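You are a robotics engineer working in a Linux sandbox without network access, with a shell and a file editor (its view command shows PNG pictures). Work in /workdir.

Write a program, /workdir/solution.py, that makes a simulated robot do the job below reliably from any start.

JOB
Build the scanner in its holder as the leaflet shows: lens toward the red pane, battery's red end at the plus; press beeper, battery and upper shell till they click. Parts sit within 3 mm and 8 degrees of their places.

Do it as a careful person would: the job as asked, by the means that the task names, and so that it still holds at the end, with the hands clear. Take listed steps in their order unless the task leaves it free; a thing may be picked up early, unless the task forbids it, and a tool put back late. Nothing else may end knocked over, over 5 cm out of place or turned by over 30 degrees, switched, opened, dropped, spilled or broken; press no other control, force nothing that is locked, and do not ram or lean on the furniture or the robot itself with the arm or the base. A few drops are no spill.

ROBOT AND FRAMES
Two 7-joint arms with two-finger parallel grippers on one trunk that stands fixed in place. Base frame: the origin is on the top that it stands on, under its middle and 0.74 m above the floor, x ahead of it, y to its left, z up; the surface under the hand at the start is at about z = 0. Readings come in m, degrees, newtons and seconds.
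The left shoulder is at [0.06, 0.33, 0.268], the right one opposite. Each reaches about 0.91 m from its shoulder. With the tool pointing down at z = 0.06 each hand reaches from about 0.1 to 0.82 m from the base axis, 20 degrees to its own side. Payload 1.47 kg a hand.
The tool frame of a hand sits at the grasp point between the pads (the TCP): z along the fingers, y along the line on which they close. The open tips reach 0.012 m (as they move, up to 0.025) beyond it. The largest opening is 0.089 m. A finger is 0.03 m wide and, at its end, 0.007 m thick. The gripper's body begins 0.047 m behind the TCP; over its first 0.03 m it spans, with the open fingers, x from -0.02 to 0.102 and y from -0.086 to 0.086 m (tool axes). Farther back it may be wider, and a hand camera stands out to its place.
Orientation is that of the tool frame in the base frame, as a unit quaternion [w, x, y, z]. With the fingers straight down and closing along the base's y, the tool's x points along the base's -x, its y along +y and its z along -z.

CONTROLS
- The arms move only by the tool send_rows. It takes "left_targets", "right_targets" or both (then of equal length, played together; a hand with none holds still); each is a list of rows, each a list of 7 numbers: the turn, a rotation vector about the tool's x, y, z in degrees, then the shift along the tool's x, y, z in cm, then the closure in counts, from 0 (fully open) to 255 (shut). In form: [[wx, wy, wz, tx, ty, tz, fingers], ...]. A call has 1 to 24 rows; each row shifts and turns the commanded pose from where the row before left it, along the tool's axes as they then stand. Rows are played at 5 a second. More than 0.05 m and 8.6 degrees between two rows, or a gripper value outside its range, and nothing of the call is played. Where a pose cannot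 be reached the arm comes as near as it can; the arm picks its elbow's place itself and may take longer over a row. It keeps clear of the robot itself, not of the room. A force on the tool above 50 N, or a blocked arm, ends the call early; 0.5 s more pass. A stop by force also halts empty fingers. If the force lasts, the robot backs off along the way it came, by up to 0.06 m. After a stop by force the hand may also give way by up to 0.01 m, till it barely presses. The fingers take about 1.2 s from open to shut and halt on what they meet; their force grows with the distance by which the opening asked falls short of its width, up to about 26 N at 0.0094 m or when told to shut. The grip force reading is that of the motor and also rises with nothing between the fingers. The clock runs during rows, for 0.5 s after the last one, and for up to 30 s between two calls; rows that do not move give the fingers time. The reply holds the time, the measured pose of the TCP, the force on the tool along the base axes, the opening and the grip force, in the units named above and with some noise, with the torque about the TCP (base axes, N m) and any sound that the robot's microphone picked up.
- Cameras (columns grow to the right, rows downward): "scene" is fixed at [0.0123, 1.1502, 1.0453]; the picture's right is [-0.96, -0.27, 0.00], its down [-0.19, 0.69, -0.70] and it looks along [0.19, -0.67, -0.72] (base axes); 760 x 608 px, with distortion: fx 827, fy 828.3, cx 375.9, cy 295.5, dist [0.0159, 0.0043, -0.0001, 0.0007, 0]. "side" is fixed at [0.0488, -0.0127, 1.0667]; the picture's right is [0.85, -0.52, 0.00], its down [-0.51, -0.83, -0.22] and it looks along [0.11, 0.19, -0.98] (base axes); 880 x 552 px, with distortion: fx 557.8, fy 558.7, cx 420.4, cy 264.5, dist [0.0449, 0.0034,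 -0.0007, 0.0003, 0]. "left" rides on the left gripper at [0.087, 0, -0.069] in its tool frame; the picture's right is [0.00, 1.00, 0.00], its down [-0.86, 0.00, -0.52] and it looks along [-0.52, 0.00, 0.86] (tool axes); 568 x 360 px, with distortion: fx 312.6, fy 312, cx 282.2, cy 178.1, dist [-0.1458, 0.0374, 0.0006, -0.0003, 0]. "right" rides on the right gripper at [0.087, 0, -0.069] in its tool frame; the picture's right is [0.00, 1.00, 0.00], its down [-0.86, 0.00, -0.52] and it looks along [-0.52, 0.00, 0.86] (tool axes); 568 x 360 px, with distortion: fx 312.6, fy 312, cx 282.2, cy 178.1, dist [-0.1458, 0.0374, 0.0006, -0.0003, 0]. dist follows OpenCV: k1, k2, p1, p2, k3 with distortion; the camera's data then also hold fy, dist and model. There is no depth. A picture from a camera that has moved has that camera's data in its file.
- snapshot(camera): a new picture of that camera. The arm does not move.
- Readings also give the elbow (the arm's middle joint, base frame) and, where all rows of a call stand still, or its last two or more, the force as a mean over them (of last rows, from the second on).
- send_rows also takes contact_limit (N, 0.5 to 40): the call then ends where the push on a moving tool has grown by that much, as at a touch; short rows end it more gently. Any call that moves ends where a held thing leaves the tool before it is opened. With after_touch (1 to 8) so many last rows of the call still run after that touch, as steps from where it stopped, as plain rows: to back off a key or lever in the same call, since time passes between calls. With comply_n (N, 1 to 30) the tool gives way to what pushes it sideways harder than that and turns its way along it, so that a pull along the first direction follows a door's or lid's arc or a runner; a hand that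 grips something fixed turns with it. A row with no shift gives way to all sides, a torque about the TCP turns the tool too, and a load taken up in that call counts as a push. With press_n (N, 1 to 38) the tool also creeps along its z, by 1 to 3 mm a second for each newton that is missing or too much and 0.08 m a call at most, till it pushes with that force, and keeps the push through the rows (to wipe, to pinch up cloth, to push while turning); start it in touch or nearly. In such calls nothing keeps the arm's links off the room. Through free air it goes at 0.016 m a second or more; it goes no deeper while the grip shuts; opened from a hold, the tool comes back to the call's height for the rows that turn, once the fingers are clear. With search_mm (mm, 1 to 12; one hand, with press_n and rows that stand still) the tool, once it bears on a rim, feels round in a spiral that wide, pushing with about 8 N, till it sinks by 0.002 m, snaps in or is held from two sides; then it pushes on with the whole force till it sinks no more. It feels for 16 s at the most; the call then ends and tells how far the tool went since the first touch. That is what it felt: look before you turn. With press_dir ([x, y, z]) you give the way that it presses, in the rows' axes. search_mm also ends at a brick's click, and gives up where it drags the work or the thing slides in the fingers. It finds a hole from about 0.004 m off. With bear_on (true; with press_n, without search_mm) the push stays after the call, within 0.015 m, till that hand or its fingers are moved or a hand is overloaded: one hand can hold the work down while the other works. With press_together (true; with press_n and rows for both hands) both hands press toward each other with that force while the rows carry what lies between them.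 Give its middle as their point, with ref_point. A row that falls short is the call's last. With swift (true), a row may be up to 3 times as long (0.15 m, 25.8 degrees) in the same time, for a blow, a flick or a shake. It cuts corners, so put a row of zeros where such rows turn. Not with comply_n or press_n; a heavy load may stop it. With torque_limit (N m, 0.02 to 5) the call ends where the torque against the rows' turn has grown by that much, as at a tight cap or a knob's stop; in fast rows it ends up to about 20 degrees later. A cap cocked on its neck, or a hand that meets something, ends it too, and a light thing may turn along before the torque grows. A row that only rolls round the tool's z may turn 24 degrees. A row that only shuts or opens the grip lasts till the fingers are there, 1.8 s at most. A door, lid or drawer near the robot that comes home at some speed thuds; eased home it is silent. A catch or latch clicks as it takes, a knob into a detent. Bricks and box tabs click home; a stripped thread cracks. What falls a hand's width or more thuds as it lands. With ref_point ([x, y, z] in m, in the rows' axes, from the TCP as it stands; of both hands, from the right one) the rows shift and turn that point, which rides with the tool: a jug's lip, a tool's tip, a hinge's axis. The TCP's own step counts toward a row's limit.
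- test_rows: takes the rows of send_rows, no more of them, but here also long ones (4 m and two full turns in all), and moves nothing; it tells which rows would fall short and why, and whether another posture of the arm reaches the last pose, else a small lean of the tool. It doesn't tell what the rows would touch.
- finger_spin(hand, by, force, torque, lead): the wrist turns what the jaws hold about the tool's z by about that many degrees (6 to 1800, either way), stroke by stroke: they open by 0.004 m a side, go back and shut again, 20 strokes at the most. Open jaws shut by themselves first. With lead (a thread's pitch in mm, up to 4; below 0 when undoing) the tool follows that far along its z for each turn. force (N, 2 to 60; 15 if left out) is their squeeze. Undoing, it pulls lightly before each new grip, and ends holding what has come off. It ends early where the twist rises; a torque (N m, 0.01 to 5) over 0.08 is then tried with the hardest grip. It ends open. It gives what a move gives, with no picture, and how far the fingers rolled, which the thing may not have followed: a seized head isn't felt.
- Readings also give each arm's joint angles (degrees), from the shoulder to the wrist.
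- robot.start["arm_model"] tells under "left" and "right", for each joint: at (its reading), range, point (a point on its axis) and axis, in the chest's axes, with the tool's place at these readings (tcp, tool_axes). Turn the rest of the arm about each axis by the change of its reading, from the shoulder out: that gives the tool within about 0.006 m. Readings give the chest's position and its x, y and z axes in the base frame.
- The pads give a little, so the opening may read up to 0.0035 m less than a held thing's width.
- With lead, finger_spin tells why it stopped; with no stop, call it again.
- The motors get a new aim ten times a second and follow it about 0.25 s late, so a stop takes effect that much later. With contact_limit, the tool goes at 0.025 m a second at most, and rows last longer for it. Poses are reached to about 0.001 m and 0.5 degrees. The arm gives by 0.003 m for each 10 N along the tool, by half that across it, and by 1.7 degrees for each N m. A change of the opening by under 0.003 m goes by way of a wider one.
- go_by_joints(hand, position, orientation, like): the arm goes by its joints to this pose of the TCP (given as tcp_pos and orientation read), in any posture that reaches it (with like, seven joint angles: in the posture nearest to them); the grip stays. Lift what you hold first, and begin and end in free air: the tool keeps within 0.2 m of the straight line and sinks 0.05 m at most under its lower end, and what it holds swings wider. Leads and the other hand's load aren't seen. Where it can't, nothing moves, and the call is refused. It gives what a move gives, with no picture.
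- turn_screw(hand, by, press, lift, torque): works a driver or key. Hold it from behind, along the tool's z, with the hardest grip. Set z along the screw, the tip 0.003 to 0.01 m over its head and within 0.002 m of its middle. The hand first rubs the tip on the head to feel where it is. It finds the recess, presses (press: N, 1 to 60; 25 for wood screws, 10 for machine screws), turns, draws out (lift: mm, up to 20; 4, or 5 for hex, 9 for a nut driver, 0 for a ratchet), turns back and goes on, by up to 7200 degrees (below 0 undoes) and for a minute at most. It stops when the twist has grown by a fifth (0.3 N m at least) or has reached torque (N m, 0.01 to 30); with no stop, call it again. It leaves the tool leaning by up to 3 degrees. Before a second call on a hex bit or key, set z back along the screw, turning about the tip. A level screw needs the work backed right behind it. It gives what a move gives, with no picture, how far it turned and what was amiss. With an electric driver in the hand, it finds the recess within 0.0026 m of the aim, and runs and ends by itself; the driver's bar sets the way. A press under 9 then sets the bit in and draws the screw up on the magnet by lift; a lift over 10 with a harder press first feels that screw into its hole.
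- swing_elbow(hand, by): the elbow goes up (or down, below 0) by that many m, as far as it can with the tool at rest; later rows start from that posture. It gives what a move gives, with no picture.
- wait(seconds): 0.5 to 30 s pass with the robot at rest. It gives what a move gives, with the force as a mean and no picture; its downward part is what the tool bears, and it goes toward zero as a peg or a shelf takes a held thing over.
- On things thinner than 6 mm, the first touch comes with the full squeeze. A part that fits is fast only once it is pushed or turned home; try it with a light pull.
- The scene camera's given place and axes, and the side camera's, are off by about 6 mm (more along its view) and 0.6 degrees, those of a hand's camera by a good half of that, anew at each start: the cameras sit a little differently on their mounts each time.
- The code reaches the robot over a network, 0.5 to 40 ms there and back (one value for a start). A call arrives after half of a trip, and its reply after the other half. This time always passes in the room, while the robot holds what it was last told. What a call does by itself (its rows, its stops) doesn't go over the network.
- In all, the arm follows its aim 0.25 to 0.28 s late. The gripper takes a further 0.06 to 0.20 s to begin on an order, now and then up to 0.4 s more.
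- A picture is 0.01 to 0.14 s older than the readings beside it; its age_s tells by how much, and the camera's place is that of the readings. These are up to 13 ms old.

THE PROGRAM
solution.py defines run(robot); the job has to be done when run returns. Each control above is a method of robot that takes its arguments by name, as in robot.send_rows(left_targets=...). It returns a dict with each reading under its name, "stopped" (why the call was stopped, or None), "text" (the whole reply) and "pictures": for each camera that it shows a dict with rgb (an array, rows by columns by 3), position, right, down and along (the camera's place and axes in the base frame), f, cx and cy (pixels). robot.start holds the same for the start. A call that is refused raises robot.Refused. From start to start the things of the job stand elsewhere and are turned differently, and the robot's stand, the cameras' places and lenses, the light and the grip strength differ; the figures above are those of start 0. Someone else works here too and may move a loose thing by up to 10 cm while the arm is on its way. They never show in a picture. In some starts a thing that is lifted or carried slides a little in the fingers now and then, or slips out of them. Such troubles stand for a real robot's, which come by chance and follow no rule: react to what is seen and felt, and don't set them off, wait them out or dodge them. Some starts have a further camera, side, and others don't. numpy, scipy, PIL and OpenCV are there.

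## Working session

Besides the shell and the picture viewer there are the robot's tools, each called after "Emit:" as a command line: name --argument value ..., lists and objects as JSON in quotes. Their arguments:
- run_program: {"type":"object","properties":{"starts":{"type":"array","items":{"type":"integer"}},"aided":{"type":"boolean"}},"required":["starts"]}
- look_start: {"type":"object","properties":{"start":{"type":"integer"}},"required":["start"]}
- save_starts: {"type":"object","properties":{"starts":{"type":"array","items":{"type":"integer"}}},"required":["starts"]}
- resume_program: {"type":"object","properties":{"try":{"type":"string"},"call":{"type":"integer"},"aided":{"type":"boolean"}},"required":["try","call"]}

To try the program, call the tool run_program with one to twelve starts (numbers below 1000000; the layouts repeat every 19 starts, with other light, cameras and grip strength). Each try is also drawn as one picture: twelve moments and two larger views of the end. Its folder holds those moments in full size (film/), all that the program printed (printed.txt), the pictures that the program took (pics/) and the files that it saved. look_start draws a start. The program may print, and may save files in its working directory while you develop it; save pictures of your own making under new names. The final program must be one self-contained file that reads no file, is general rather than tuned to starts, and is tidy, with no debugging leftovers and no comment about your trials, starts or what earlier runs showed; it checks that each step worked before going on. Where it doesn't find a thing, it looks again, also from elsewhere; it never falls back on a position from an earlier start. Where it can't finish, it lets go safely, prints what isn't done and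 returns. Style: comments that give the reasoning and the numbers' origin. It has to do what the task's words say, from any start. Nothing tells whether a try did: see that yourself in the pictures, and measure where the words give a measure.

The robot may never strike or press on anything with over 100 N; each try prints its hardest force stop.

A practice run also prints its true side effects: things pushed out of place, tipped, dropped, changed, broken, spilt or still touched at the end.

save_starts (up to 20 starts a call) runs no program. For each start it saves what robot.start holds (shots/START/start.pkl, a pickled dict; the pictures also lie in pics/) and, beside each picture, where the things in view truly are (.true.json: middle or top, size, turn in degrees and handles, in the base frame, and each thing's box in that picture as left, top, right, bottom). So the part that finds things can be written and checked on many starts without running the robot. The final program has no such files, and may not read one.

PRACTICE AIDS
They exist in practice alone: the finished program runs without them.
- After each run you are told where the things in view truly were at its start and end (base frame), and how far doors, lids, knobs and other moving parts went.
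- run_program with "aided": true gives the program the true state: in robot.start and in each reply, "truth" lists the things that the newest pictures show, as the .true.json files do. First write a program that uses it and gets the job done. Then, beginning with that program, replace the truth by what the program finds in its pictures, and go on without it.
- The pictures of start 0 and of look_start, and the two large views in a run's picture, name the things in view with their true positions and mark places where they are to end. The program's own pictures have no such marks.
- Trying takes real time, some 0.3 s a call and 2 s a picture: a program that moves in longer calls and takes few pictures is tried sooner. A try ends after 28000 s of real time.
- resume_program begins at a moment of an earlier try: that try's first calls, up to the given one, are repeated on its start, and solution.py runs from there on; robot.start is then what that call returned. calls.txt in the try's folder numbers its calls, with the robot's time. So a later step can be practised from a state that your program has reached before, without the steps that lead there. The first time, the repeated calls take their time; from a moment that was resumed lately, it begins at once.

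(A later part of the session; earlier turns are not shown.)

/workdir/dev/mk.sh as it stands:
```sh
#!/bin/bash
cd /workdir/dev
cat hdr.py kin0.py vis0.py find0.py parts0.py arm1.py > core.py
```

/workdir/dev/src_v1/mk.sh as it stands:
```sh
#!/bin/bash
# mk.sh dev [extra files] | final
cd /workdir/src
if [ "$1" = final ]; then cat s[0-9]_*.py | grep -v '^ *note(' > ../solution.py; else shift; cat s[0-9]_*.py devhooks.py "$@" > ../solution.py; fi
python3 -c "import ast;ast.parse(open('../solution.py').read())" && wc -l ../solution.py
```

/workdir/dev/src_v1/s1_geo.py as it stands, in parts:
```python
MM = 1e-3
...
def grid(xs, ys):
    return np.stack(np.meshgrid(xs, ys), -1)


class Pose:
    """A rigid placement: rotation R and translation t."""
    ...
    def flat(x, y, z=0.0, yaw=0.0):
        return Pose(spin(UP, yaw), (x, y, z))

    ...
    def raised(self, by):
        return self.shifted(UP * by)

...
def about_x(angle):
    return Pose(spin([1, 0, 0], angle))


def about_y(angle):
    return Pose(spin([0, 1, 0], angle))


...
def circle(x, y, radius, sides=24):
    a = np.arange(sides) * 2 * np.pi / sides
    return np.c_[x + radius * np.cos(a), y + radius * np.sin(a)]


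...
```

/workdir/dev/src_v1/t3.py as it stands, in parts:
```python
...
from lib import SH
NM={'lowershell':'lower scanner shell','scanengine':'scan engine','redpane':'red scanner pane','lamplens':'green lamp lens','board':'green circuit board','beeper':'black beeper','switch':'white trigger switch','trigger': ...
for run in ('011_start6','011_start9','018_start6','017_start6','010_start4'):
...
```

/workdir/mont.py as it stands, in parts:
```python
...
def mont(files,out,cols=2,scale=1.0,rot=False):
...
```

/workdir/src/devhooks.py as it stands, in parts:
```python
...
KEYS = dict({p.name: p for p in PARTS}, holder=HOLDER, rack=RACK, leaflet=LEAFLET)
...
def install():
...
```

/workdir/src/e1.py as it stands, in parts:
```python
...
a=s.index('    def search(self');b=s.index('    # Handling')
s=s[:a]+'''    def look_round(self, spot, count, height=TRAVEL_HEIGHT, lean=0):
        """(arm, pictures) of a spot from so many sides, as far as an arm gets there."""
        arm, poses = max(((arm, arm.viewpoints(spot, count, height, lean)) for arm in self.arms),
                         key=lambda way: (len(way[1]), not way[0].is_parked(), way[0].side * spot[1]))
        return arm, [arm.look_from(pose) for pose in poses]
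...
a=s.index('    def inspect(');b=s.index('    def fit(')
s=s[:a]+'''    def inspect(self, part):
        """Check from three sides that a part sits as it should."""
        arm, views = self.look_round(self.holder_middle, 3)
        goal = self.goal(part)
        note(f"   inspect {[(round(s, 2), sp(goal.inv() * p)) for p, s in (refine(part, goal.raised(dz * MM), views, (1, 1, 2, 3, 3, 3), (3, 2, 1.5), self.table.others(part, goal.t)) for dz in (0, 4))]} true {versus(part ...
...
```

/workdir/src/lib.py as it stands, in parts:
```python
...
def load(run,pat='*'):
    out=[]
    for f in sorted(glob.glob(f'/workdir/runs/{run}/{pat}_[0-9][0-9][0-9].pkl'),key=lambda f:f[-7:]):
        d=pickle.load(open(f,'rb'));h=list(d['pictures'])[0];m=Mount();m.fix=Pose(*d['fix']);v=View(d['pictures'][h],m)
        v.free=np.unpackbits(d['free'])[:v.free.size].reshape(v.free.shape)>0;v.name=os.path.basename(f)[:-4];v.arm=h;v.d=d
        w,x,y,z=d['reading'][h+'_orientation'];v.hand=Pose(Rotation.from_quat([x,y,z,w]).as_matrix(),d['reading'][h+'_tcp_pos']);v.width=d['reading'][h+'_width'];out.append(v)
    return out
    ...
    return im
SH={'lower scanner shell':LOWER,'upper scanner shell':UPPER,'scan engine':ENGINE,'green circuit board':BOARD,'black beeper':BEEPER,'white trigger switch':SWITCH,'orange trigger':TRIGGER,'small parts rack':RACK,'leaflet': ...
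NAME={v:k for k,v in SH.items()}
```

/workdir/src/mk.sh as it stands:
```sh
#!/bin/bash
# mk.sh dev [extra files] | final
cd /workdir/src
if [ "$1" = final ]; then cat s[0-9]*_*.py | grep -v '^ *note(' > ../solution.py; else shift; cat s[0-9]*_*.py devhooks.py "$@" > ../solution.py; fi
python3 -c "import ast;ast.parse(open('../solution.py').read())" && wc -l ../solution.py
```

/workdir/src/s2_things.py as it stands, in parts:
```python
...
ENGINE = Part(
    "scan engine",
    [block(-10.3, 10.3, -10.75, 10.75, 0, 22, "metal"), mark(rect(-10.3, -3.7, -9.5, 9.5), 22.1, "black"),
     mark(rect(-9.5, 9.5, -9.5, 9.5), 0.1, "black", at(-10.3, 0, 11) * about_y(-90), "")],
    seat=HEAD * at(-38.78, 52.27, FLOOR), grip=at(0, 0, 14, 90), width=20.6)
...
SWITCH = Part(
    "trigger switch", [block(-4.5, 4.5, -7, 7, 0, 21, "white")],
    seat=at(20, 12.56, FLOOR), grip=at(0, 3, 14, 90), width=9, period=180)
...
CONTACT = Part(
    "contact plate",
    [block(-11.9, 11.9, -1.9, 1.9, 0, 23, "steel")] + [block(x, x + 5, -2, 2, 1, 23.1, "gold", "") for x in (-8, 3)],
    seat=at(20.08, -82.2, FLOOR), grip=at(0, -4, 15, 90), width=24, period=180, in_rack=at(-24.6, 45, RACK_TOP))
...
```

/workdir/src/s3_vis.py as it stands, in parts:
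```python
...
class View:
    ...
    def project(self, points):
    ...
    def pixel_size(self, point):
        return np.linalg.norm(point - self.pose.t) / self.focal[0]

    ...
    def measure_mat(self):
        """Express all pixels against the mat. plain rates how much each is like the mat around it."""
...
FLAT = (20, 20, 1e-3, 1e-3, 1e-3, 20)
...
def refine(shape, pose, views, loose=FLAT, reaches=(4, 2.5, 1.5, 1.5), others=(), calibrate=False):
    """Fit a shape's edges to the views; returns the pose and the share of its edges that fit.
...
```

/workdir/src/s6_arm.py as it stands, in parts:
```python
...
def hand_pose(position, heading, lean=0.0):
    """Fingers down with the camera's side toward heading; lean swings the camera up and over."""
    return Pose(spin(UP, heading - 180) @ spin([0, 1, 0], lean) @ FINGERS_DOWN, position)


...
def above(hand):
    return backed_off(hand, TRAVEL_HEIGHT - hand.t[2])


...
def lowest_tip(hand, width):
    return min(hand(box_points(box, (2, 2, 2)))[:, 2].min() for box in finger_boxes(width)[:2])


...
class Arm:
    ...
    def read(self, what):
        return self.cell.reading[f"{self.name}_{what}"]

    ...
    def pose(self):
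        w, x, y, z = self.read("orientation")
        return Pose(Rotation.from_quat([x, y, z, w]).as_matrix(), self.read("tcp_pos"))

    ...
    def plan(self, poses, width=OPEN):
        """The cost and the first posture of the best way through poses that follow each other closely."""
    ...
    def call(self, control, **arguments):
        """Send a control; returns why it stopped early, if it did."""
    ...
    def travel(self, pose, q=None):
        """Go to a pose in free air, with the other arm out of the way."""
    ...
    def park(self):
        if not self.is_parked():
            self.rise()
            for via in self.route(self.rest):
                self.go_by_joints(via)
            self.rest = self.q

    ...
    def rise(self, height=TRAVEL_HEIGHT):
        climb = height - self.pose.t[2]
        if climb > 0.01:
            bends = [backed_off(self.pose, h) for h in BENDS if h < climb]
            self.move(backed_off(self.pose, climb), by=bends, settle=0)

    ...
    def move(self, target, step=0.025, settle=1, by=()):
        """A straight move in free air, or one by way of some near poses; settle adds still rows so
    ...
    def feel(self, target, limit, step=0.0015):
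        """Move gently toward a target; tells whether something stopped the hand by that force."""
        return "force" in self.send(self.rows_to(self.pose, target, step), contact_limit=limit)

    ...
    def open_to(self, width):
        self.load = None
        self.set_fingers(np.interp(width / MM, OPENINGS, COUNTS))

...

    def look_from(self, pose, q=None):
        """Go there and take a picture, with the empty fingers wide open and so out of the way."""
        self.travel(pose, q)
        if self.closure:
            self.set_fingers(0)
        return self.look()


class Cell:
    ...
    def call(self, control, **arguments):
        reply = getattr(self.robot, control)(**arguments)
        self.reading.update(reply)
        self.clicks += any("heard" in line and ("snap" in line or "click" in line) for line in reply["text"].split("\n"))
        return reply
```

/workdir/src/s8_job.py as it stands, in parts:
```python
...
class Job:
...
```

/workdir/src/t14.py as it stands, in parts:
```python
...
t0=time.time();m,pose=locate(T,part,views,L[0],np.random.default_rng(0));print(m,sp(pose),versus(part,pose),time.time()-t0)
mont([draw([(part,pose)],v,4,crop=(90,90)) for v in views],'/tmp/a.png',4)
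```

```bash
cd /workdir; sed -n '/=====/,$p' runs/026_start19/log.txt | grep -v "pic \|track" | cut -c1-230 | head -120
```

```text
===== beeper call 46
   relay 3s left 0.1 w 10.9 [509.06 -45.4   31.37] yaw 81.0 tilt 165.0 -> 0.8 [194.77 120.    28.78] yaw -0.0 tilt 125.0 [170.   120.     5.45] yaw -90.0 tilt 90.0
   confirm 0.89 <err [-0.97 -1.42  0.05] yaw -2.2 tilt 0>
   confirm 0.10 <err [88.43 -3.19  0.05] yaw -13.0 tilt 0>
      peaks [0.31 0.2  0.19 0.19 0.18 0.17]
      fit 12 0.71 1.59 [423.3  -28.43  -1.12] yaw 74.9 tilt 0.4
      fit 12 0.71 1.54 [423.17 -28.48  14.96] yaw 173.9 tilt 179.3
      fit 12 0.71 1.54 [423.18 -28.44  14.9 ] yaw 6.3 tilt 179.5
      fit 12 0.71 1.12 [433.85 -28.52   4.38] yaw -1.6 tilt 88.6
      flat 1.45 [423.23 -28.46  -0.  ] yaw 74.6 tilt 0.0
   search beeper at [426.  -28.    3.5] views 4 1.59 [423.3  -28.43  -1.12] yaw 74.9 tilt 0.4 <err [-0.75 -0.45 -1.07] yaw 10.9 tilt 0>
FAIL beeper Moved()
===== scan engine call 70
   relay 6s left 0.0 w 20.6 [ 391.54 -191.     40.34] yaw 24.7 tilt 155.0 -> 1.1 [170.    82.41  29.69] yaw -90.0 tilt 125.0 [170.   120.    10.75] yaw 180.0 tilt 90.0
   confirm 0.85 <err [-1.94  0.19  0.05] yaw 0.2 tilt 0>
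   confirm 0.81 <err [-2.13 -0.15  0.05] yaw 0.3 tilt 0>
   both <err [-2.02  0.01  0.05] yaw 0.3 tilt 0>
   shut 21.5 of 20.6 [-0.6   0.77  1.26]
   baseline 0.70 [ 0.04  0.09 -0.2 ] yaw -0.3 tilt 0.1
   put [170.45 120.56  10.75] yaw 180.0 tilt 90.0 [  0.1  -22.51  97.11]
      fit 36 0.62 1.08 [170.09 118.81  10.26] yaw 178.9 tilt 89.5
      fit 36 0.62 1.07 [170.17 107.86  21.08] yaw 22.6 tilt 178.9
      fit 36 0.62 1.07 [170.17 107.86  21.08] yaw -157.4 tilt 178.9
      fit 36 0.62 1.00 [170.04 118.86  10.26] yaw -1.9 tilt 89.5
      flat 1.03 [170.15 118.79  10.75] yaw 179.9 tilt 90.0
   search 1.03 [170.15 118.79  10.75] yaw 179.9 tilt 90.0 <err [ 0.19 -0.26 -0.25] yaw -0.1 tilt 90>
   relay 3s left 0.0 w 20.6 [170.12  96.58  41.39] yaw 89.9 tilt 165.0 -> 0.7 [188.36 109.4   35.03] yaw -30.0 tilt 125.0 [170. 120.   0.] yaw 60.0 tilt 0.0
   confirm 0.74 <err [ 0.39 -0.39 -0.25] yaw -0.6 tilt 90>
   confirm 0.77 <err [ 0.66 -0.46 -0.25] yaw -0.4 tilt 90>
   both <err [ 0.45 -0.44 -0.25] yaw -0.5 tilt 90>
   shut 20.9 of 20.6 [-0.8   0.3   0.01]
   baseline 0.77 [-0.72  0.13 -0.04] yaw -0.0 tilt 0.1
   put [171.38 119.58   0.  ] yaw 60.0 tilt 0.0 [ 19.24 -10.8   90.47]
      fit 36 0.64 1.13 [173.76 117.46  21.05] yaw 26.4 tilt 179.2
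      fit 36 0.64 1.12 [173.51 117.68  -0.81] yaw 60.8 tilt 0.8
      fit 36 0.64 1.09 [183.24 112.35  10.07] yaw 61.7 tilt 89.0
      fit 36 0.64 1.05 [163.87 122.84  10.37] yaw 61.6 tilt 90.7
      flat 0.99 [173.8  117.46  22.1 ] yaw -59.2 tilt 180.0
   search 1.13 [173.76 117.46  21.05] yaw 26.4 tilt 179.2 <err [-0.36 -0.48 -1.  ] yaw -33.6 tilt 0>
===== red pane call 132
   relay 5s right 0.0 w 29.8 [259.78 105.02  46.1 ] yaw 5.4 tilt 180.0 -> 0.2 [304.03 365.7   27.91] yaw -60.0 tilt 125.0 [290.  390.    1.9] yaw 30.0 tilt 90.0
   confirm 0.81 <err [ 0.53 -0.15 -0.5 ] yaw 0.4 tilt 0>
   confirm 0.87 <err [ 0.57 -0.49 -0.5 ] yaw 0.4 tilt 0>
   both <err [ 0.56 -0.4  -0.5 ] yaw 0.4 tilt 0>
   shut 30.0 of 29.8 [ 0.87 -0.53 -0.6 ]
   baseline 0.59 [-0.28 -0.   -0.4 ] yaw -0.0 tilt 0.1
   put [290.65 388.4    1.9 ] yaw 30.0 tilt 90.0 [ 10.27 -19.1   97.29]
      fit 2 0.48 1.08 [290.86 387.54   0.68] yaw 29.0 tilt 88.4
      fit 2 0.48 1.08 [302.27 367.57   1.34] yaw -149.5 tilt 91.6
      flat 1.01 [290.81 387.38   1.9 ] yaw 30.1 tilt 90.0
   search 1.01 [290.81 387.38   1.9 ] yaw 30.1 tilt 90.0 <err [-0.43 -0.57 -0.1 ] yaw 0.1 tilt 90>
   relay 2s right 0.2 w 29.8 [304.24 364.21  30.57] yaw 120.1 tilt 145.0 -> 0.2 [350.   331.33  27.89] yaw -90.0 tilt 125.0 [350. 360.   0.] yaw 180.0 tilt 0.0
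   confirm 0.73 <err [-0.07 -0.72 -0.1 ] yaw -0.6 tilt 90>
   confirm 0.66 <err [-0.08 -0.86 -0.1 ] yaw -1.6 tilt 90>
   both <err [-0.16 -0.81 -0.1 ] yaw -0.8 tilt 90>
   shut 0.0 of 29.8 [-0.39 -0.15  0.23]
FAIL red pane Failed('the fingers did not get a proper hold of the red pane')
===== contact plate call 178
   relay 7s right 0.0 w 23.8 [350.41 113.28  46.27] yaw 5.4 tilt 180.0 -> 0.4 [193.92  43.81  28.83] yaw 30.0 tilt 125.0 [170.  30.   2.] yaw 120.0 tilt 90.0
   confirm 0.83 <err [-0.03 -0.42 -0.45] yaw 0.7 tilt 0>
   confirm 0.75 <err [ 0.22 -0.04 -0.45] yaw 1.2 tilt 0>
   both <err [ 0.05 -0.1  -0.45] yaw 0.6 tilt 0>
   shut 23.9 of 23.8 [-0.32  0.06  0.73]
   baseline 0.49 [ 0.65 -0.    0.1 ] yaw -0.0 tilt 0.1
   put [169.8   30.64   2.  ] yaw 120.0 tilt 90.0 [16.78 10.89 95.67]
      fit 4 0.69 1.50 [167.05  27.55   1.57] yaw -60.1 tilt 90.1
      fit 4 0.69 1.46 [186.99  39.12   1.6 ] yaw 120.3 tilt 90.0
      fit 4 0.69 1.18 [183.06  23.26   1.72] yaw 29.9 tilt 90.0
      fit 4 0.69 1.15 [171.25  43.39   1.6 ] yaw 30.8 tilt 89.6
      flat 1.44 [167.08  27.57   2.  ] yaw -59.9 tilt 90.0
   search 1.44 [167.08  27.57   2.  ] yaw -59.9 tilt 90.0 <err [ 0.07 -0.64 -0.  ] yaw 0.1 tilt 90>
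   relay 1s right 0.2 w 23.8 [190.34  41.04  30.81] yaw -149.9 tilt 145.0 -> 0.4 [194.95  44.41  27.99] yaw 30.0 tilt 125.0 [170.  30.   0.] yaw 120.0 tilt 0.0
   confirm 0.94 <err [-0.26 -0.45 -0.  ] yaw 0.1 tilt 90>
   confirm 0.91 <err [-0.44 -0.46 -0.  ] yaw -0.2 tilt 90>
   both <err [-0.32 -0.43 -0.  ] yaw -0.0 tilt 90>
   shut 0.0 of 23.8 [-0.07  0.47  0.99]
FAIL contact plate Failed('the fingers did not get a proper hold of the contact plate')
===== lamp lens call 220
   relay 6s right 0.0 w 13.8 [305.09 109.15  46.12] yaw 5.4 tilt 180.0 -> 0.7 [170.   182.21  28.34] yaw -90.0 tilt 125.0 [170.  210.    1.9] yaw 0.0 tilt 90.0
   confirm 0.77 <err [ 0.07 -0.16 -0.5 ] yaw 1.5 tilt 0>
   confirm 0.90 <err [ 0.31 -0.57 -0.5 ] yaw 1.0 tilt 0>
   both <err [ 0.2  -0.56 -0.5 ] yaw 1.3 tilt 0>
   shut 14.0 of 13.8 [0.04 0.11 0.08]
   baseline 0.68 [ 0.19 -0.   -0.16] yaw -0.0 tilt 0.0
      REFUSED [ 61.   13.2  -0.1 118.2   0.1  48.7  54.9] [ 127.28    6.83  -50.72  140.5   144.27   24.22 -150.  ] it found no way there; nothing moved
   put [170.1  211.02   1.9 ] yaw 0.0 tilt 90.0 [  0.   -21.21  98.46]
FAIL lamp lens Failed('the right arm was stopped on its way')
===== trigger switch call 256
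FAIL trigger switch Failed('the right arm was stopped on its way')
===== trigger call 257
FAIL trigger Failed('the right arm was stopped on its way')
===== circuit board call 258
FAIL circuit board Failed('the right arm was stopped on its way')
```

View /workdir/runs/026_start19/film.png

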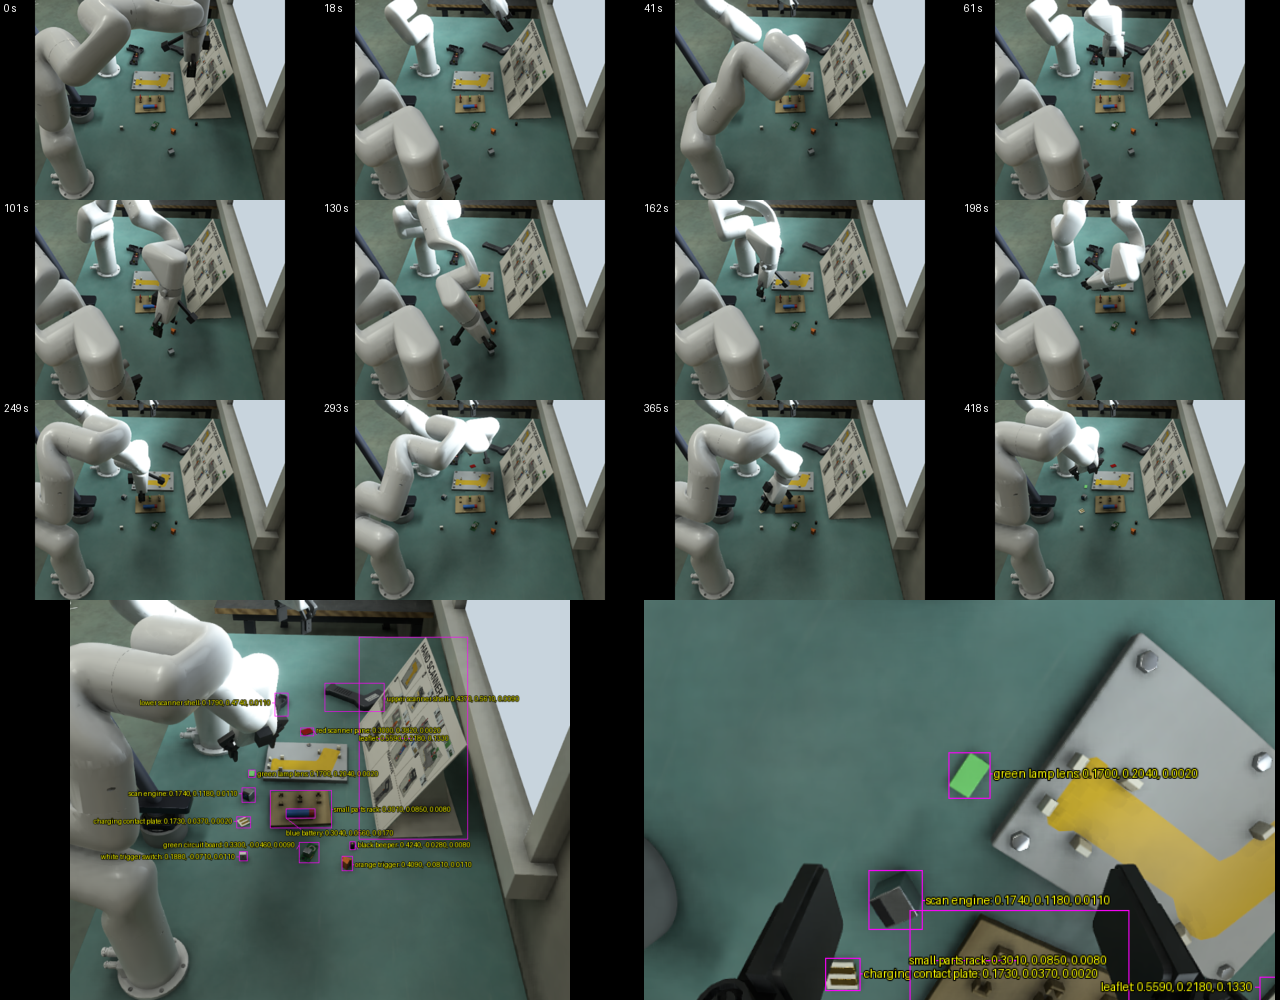

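```bash
cd /workdir; tail -32 runs/026_start19/calls.txt | cut -c1-200; grep -n "pic " runs/026_start19/log.txt | tail -8; tail -12 runs/026_start19/log.txt | cut -c1-250; cd src; cat > t15.py <<'E'
exec(open('lib.py').read())
ims=[]
for v in load('026_start19'):
    n=v.name[:-4];name={'scanengine':'scan engine','redpane':'red scanner pane','contactplate':'charging contact plate','lamplens':'green lamp lens','beeper':'black beeper'}.get(n)
    if not name or v.d['caller'] not in('look_from','confirm','pick'): continue
    t=v.d['truth'][name];c=np.array(t['centre']);d=np.linalg.norm(v.pose.t-c)
    if d>0.25 or (t['tilt']<45 and n not in('scanengine','beeper')): continue
    uv=v.project(c);k=int(22/v.pixel_size(c)/1000)
    im=cv2.getRectSubPix((255*(v.rgb[...,::-1]/255.)**0.7).astype(np.uint8),(2*k,2*k),tuple(map(float,uv)))
    im=cv2.resize(im,(200,200),interpolation=cv2.INTER_CUBIC);cv2.putText(im,f"{v.name[-3:]} t{t['tilt']}",(3,14),0,0.45,(0,255,255),1);ims.append(im)
mont(ims,'/tmp/a.png',8)
E
python3 t15.py
```

```text
242 382.0 s send_rows
243 383.6 s send_rows
244 383.6 s snapshot
245 385.1 s send_rows
246 386.2 s send_rows
247 387.4 s send_rows
248 388.5 s send_rows
249 389.6 s send_rows
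250 390.6 s send_rows
251 391.5 s send_rows
252 392.4 s send_rows
253 393.3 s send_rows
254 394.4 s send_rows
255 394.4 s test_rows
256 396.0 s send_rows
257 397.1 s send_rows
258 400.0 s send_rows
259 401.3 s send_rows
260 403.0 s send_rows
261 405.5 s go_by_joints
262 408.0 s go_by_joints
263 409.7 s send_rows
264 409.7 s snapshot
265 411.0 s send_rows
266 412.6 s go_by_joints
267 414.1 s go_by_joints
268 414.1 s snapshot
269 415.2 s send_rows
270 415.9 s send_rows
271 416.6 s send_rows
272 417.4 s send_rows
273 418.1 s send_rows
143:      pic 54 call 211
151:      pic 55 call 214
154:      pic 56 call 217
162:      pic 57 call 224
165:      pic 58 call 227
170:      pic 59 call 232
174:      pic 60 call 251
175:      pic 61 call 255
   baseline 0.68 [ 0.19 -0.   -0.16] yaw -0.0 tilt 0.0
      REFUSED [ 61.   13.2  -0.1 118.2   0.1  48.7  54.9] [ 127.28    6.83  -50.72  140.5   144.27   24.22 -150.  ] it found no way there; nothing moved
   put [170.1  211.02   1.9 ] yaw 0.0 tilt 90.0 [  0.   -21.21  98.46]
      pic 60 call 251
      pic 61 call 255
FAIL lamp lens Failed('the right arm was stopped on its way')
===== trigger switch call 256
FAIL trigger switch Failed('the right arm was stopped on its way')
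===== trigger call 257
FAIL trigger Failed('the right arm was stopped on its way')
===== circuit board call 258
FAIL circuit board Failed('the right arm was stopped on its way')
```

View /tmp/a.png

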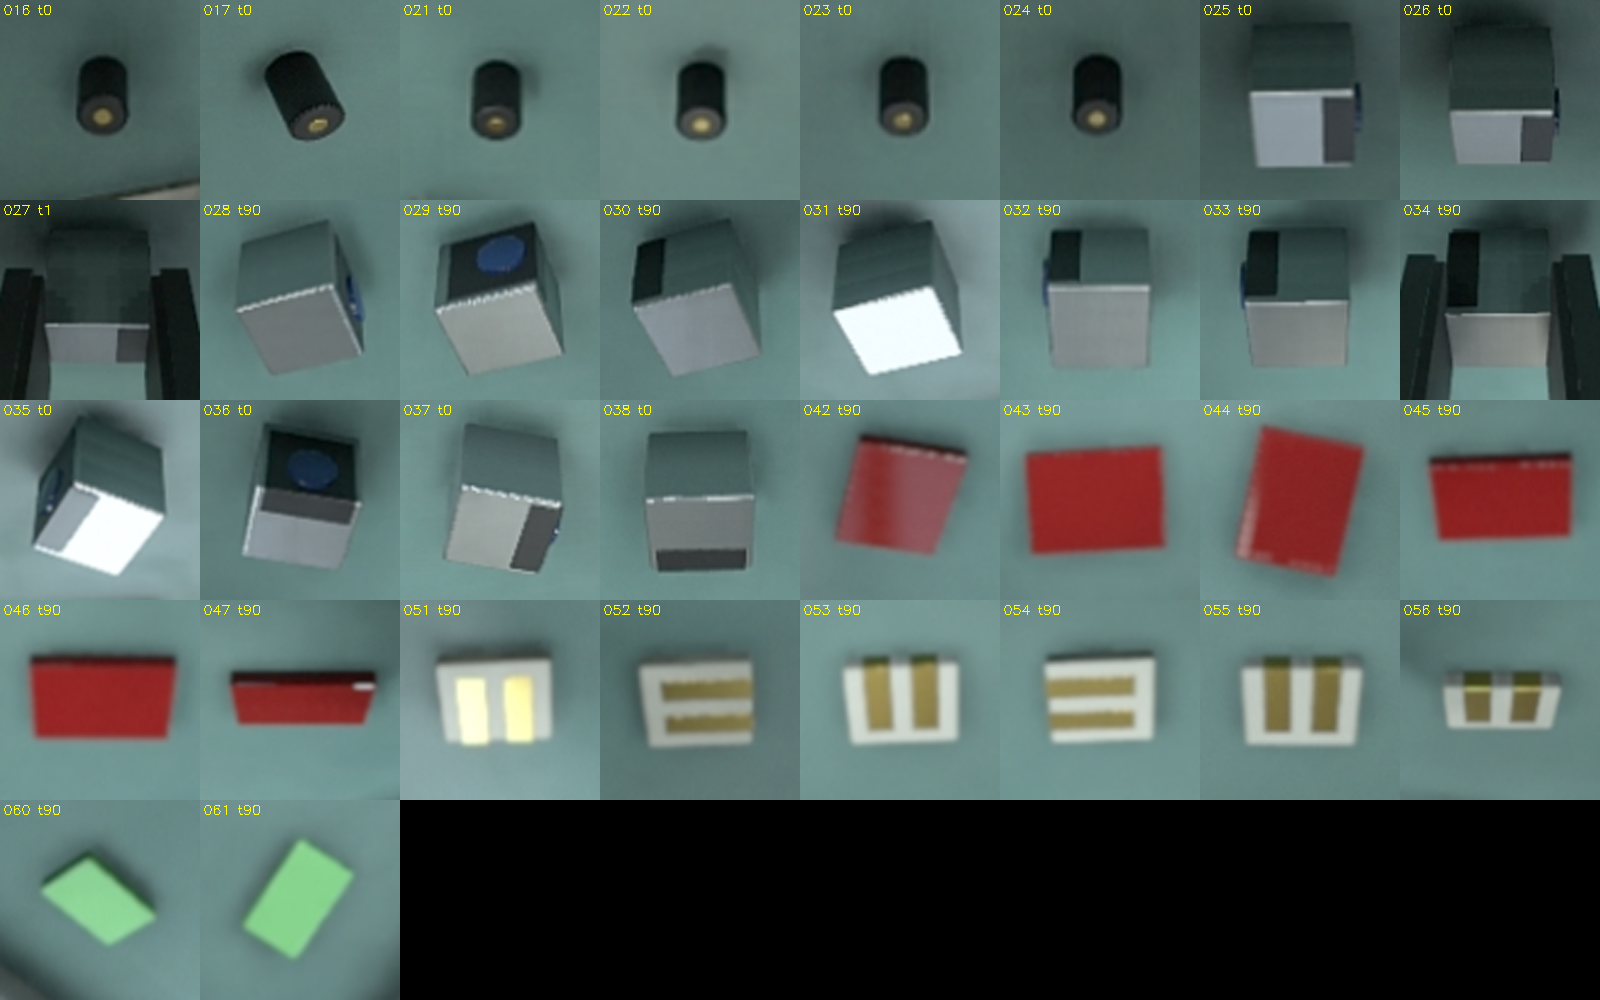

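```bash
cd /workdir/src; cat > x2.py <<'E'

def run(robot):
    install(); job = Job(robot)
    for arm in job.arms: arm.rise(0.32); arm.rest = arm.q
    d = pickle.load(open('/workdir/runs/026_start19/beeper_016.pkl', 'rb')); job.places.update({KEYS[n]: Pose(*p) for n, p in d['places'].items()})
    for arm in job.arms: arm.rest = arm.plan([hand_pose((0.26, 0.53 * arm.side, 0.25), 45 * arm.side)])[1]; arm.park()
    arm = job.arms[1]; arm.open_to(0.025); w = arm.width
    for lean in (0, 8, 15, 25, 35, 45, 55, 60, -8, -15, -25, -35, -40, 0):
        hand = hand_pose((0.36, -0.33, 0), 0 if lean >= 0 else 150, lean); hand = hand.raised(-lowest_tip(hand, w))
        try:
            if lean in (0, -8): arm.travel(above(hand))
            else: arm.move(hand.raised(0.03), settle=0)
            arm.move(hand.raised(0.008)); hit = arm.feel(hand.raised(-0.012), 1.5, step=0.001); r = job.cell.call('wait', seconds=0.6)
            F, T = np.array(r['right_wrist_force']), np.array(r['right_torque'])
            print(lean, hit, f"tip z {lowest_tip(arm.pose, w) * 1000:.2f} tcp z {arm.pose.t[2] * 1000:.2f} tilt {180 - arm.pose.tilt:.1f} roll {arm.pose.R[2, 1]:.3f} w {arm.width * 1000:.1f}", F, T)
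            arm.move(arm.pose.raised(0.03), settle=0)
        except Failed as e: print(lean, e)
E
./mk.sh dev x2.py
```

```text
2014 ../solution.py
```

Emit:
run_program --starts '[19]' --aided true

```text
start 19: the program ran to its end; ended at 84 s after 58 calls; force stops 0; side effects: none; picture: runs/027_start19/film.png
truly, at the start (base frame, m): lower scanner shell middle [0.179, 0.474, 0.011], turned -6.0 degrees; red scanner pane middle [0.254, 0.106, 0.02], turned -85.0 degrees; green lamp lens middle [0.299, 0.11, 0.02], turned -85.0 degrees; charging contact plate middle [0.344, 0.114, 0.02], turned -85.0 degrees; scan engine middle [0.403, -0.186, 0.011], turned -64.0 degrees; green circuit board middle [0.33, -0.046, 0.009], turned 67.0 degrees; white trigger switch middle [0.188, -0.071, 0.011], turned -83.0 degrees; orange trigger middle [0.409, -0.081, 0.011], turned 68.0 degrees; black beeper middle [0.513, -0.032, 0.008], turned -32.0 degrees; blue battery middle [0.304, 0.057, 0.017], turned -85.0 degrees; upper scanner shell middle [0.437, 0.561, 0.009], turned -122.0 degrees; leaflet middle [0.559, 0.218, 0.133], turned -85.0 degrees; small parts rack middle [0.301, 0.085, 0.008], turned -85.0 degrees
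truly, at the end (base frame, m): lower scanner shell middle [0.179, 0.474, 0.011], turned -6.0 degrees; red scanner pane middle [0.254, 0.106, 0.02], turned -85.0 degrees; green lamp lens middle [0.299, 0.11, 0.02], turned -85.0 degrees; charging contact plate middle [0.344, 0.114, 0.02], turned -85.0 degrees; scan engine middle [0.403, -0.186, 0.011], turned -64.0 degrees; green circuit board middle [0.33, -0.046, 0.009], turned 67.0 degrees; white trigger switch middle [0.188, -0.071, 0.011], turned -83.0 degrees; orange trigger middle [0.409, -0.081, 0.011], turned 68.0 degrees; black beeper middle [0.513, -0.032, 0.008], turned -32.0 degrees; blue battery middle [0.304, 0.057, 0.017], turned -85.0 degrees; upper scanner shell middle [0.437, 0.561, 0.009], turned -122.0 degrees; small parts rack middle [0.301, 0.085, 0.008], turned -85.0 degrees
0 True tip z -0.21 tcp z 25.10 tilt 0.2 roll -0.002 w 24.8 [0.3 0.1 0.4] [-0.02 -0.01 -0.01]
8 True tip z 0.05 tcp z 27.20 tilt 7.8 roll 0.002 w 24.8 [-0.2 -0.4  0.6] [ 0.01  0.   -0.03]
15 True tip z -0.29 tcp z 28.20 tilt 15.1 roll 0.004 w 24.8 [ 0.3 -0.5  1. ] [ 0.03 -0.01  0.  ]
25 False tip z 0.37 tcp z 29.90 tilt 25.0 roll -0.005 w 24.8 [0.7 0.8 0.4] [ 0.02  0.02 -0.01]
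35 the right arm was stopped on its way
45 the right arm was stopped on its way
55 the right arm was stopped on its way
60 the right arm was stopped on its way
-8 the right arm was stopped on its way
-15 True tip z -0.06 tcp z 28.40 tilt 15.1 roll 0.003 w 24.8 [ 0.1  0.  -0.8] [-0.01  0.03  0.02]
-25 True tip z -0.33 tcp z 29.10 tilt 25.0 roll -0.000 w 24.8 [ 0.6 -0.8  0.3] [-0.02  0.    0.02]
-35 True tip z -0.49 tcp z 29.10 tilt 34.9 roll -0.001 w 24.8 [-0.9 -0.4  0.4] [ 0.   -0.01  0.02]
-40 True tip z -0.23 tcp z 29.10 tilt 39.8 roll 0.001 w 24.8 [-1.2  0.1  0.3] [ 0.   -0.02  0.01]
0 True tip z -0.19 tcp z 25.20 tilt 0.4 roll -0.006 w 24.8 [0.3 0.3 0.3] [-0.02 -0.01 -0.01]
```

```bash
cd /workdir/src; cat > t16.py <<'E'
exec(open('lib.py').read())
V={int(v.name[-3:]):v for v in load('026_start19')};W={int(v.name[-3:]):v for v in load('025_start31','triggerswitch')}
def rect_face(v,pose,o,a,b):
    g=grid(np.arange(-16,16,.1),np.arange(28,-4,-.1));P=pose((np.array(o)+g[...,:1]*a+g[...,1:]*b)*MM)
    im=cv2.remap((255*(v.rgb[...,::-1]/255.)**0.6).astype(np.uint8),v.project(P).astype(np.float32),None,cv2.INTER_CUBIC)
    for k in range(-15,16,5): cv2.line(im,(160+k*10,0),(160+k*10,6),(0,255,255));
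    for k in range(0,26,5): cv2.line(im,(0,280-k*10),(6,280-k*10),(0,255,255))
    for x in range(-15,16,5):
        for z in range(0,26,5): cv2.circle(im,(160+x*10,280-z*10),1,(255,0,255),-1)
    return im
ims=[]
def fit(part,pose,views): return refine(part,pose,views,FLAT,(3,2,1.5))[0]
p=Pose.flat(.1735,.1177,0,60.8);p=fit(ENGINE,p,[V[i] for i in(35,36,37,38)])
ims+=[rect_face(V[36],p,(-10.3,0,0),(0,1,0),(0,0,1)),rect_face(V[38],p,(0,-10,22),(1,0,0),(0,1,0))]
p=Pose.flat(.17015,.11879,.01075,179.9)*about_x(90)
for s in (90,-90):
    q=Pose.flat(.17015,.11879,.01075,179.9)*about_x(s);print(q(ENGINE.middle),V[29].d['truth']['scan engine']['centre'])
    if abs(q(ENGINE.middle)[1]-V[29].d['truth']['scan engine']['centre'][1])<.003: ims+=[rect_face(V[29],q,(-10.3,0,0),(0,1,0),(0,0,1))]
for s in (90,-90):
    q=Pose.flat(.16708,.02757,.002,-59.9)*about_x(s)
    if np.linalg.norm(q(CONTACT.middle)-V[53].d['truth']['charging contact plate']['centre'])<.003: ims+=[rect_face(V[i],q,(0,1.9*s/90,0),(1,0,0),(0,0,1)) for i in (53,54)]
for s in (90,-90):
    q=Pose.flat(.23361,-.07266,.0045,68.8)*about_y(s)
    if np.linalg.norm(q(SWITCH.middle)-(.237,-.064,.005))<.003: ims+=[rect_face(W[i],q,(-4.5*s/90,0,0),(0,1,0),(0,0,1)) for i in (61,62)]
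q=Pose.flat(.42323,-.02846,0,0);ims+=[rect_face(V[22],q,(0,-10,16),(1,0,0),(0,1,0))]
mont(ims,'/tmp/a.png',4)
def col(v,P):
    v.measure_mat();return cv2.remap(v.hues,v.project(np.array([P])).astype(np.float32)[None],None,cv2.INTER_LINEAR)[0,0]
p=Pose.flat(.1735,.1177,0,60.8)
print('lens',col(V[36],p((-.0108,0,.012))),'strip',[col(V[i],p((-.007,0,.022))) for i in (35,36,37,38)])
print('dot',[col(V[i],q((0,0,.016))) for i in (21,22,23,24)])
print('red',[col(W[i],Pose.flat(.23361,-.07266,.0045,68.8)(about_y(90)((-.0045,0,.015)))) for i in (58,59,61,62)])
E
python3 t16.py
```

```text
[0.17 0.13 0.01] [0.17, 0.108, 0.011]
[0.17 0.11 0.01] [0.17, 0.108, 0.011]
lens [-0.3   0.46 -1.41] strip [array([0.23, 0.08, 0.24], dtype=float32), array([ 0.26,  0.06, -0.87], dtype=float32), array([ 0.29,  0.02, -0.62], dtype=float32), array([ 0.29,  0.08, -0.95], dtype=float32)]
dot [array([ 0.46, -0.46, -0.54], dtype=float32), array([ 0.4 , -0.36,  0.27], dtype=float32), array([ 0.4 , -0.36, -0.14], dtype=float32), array([ 0.4 , -0.31,  0.1 ], dtype=float32)]
red [array([ 0.3 , -0.  ,  0.55], dtype=float32), array([ 0.29, -0.  ,  0.59], dtype=float32), array([0.29, 0.01, 0.72], dtype=float32), array([0.3 , 0.  , 0.67], dtype=float32)]
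```

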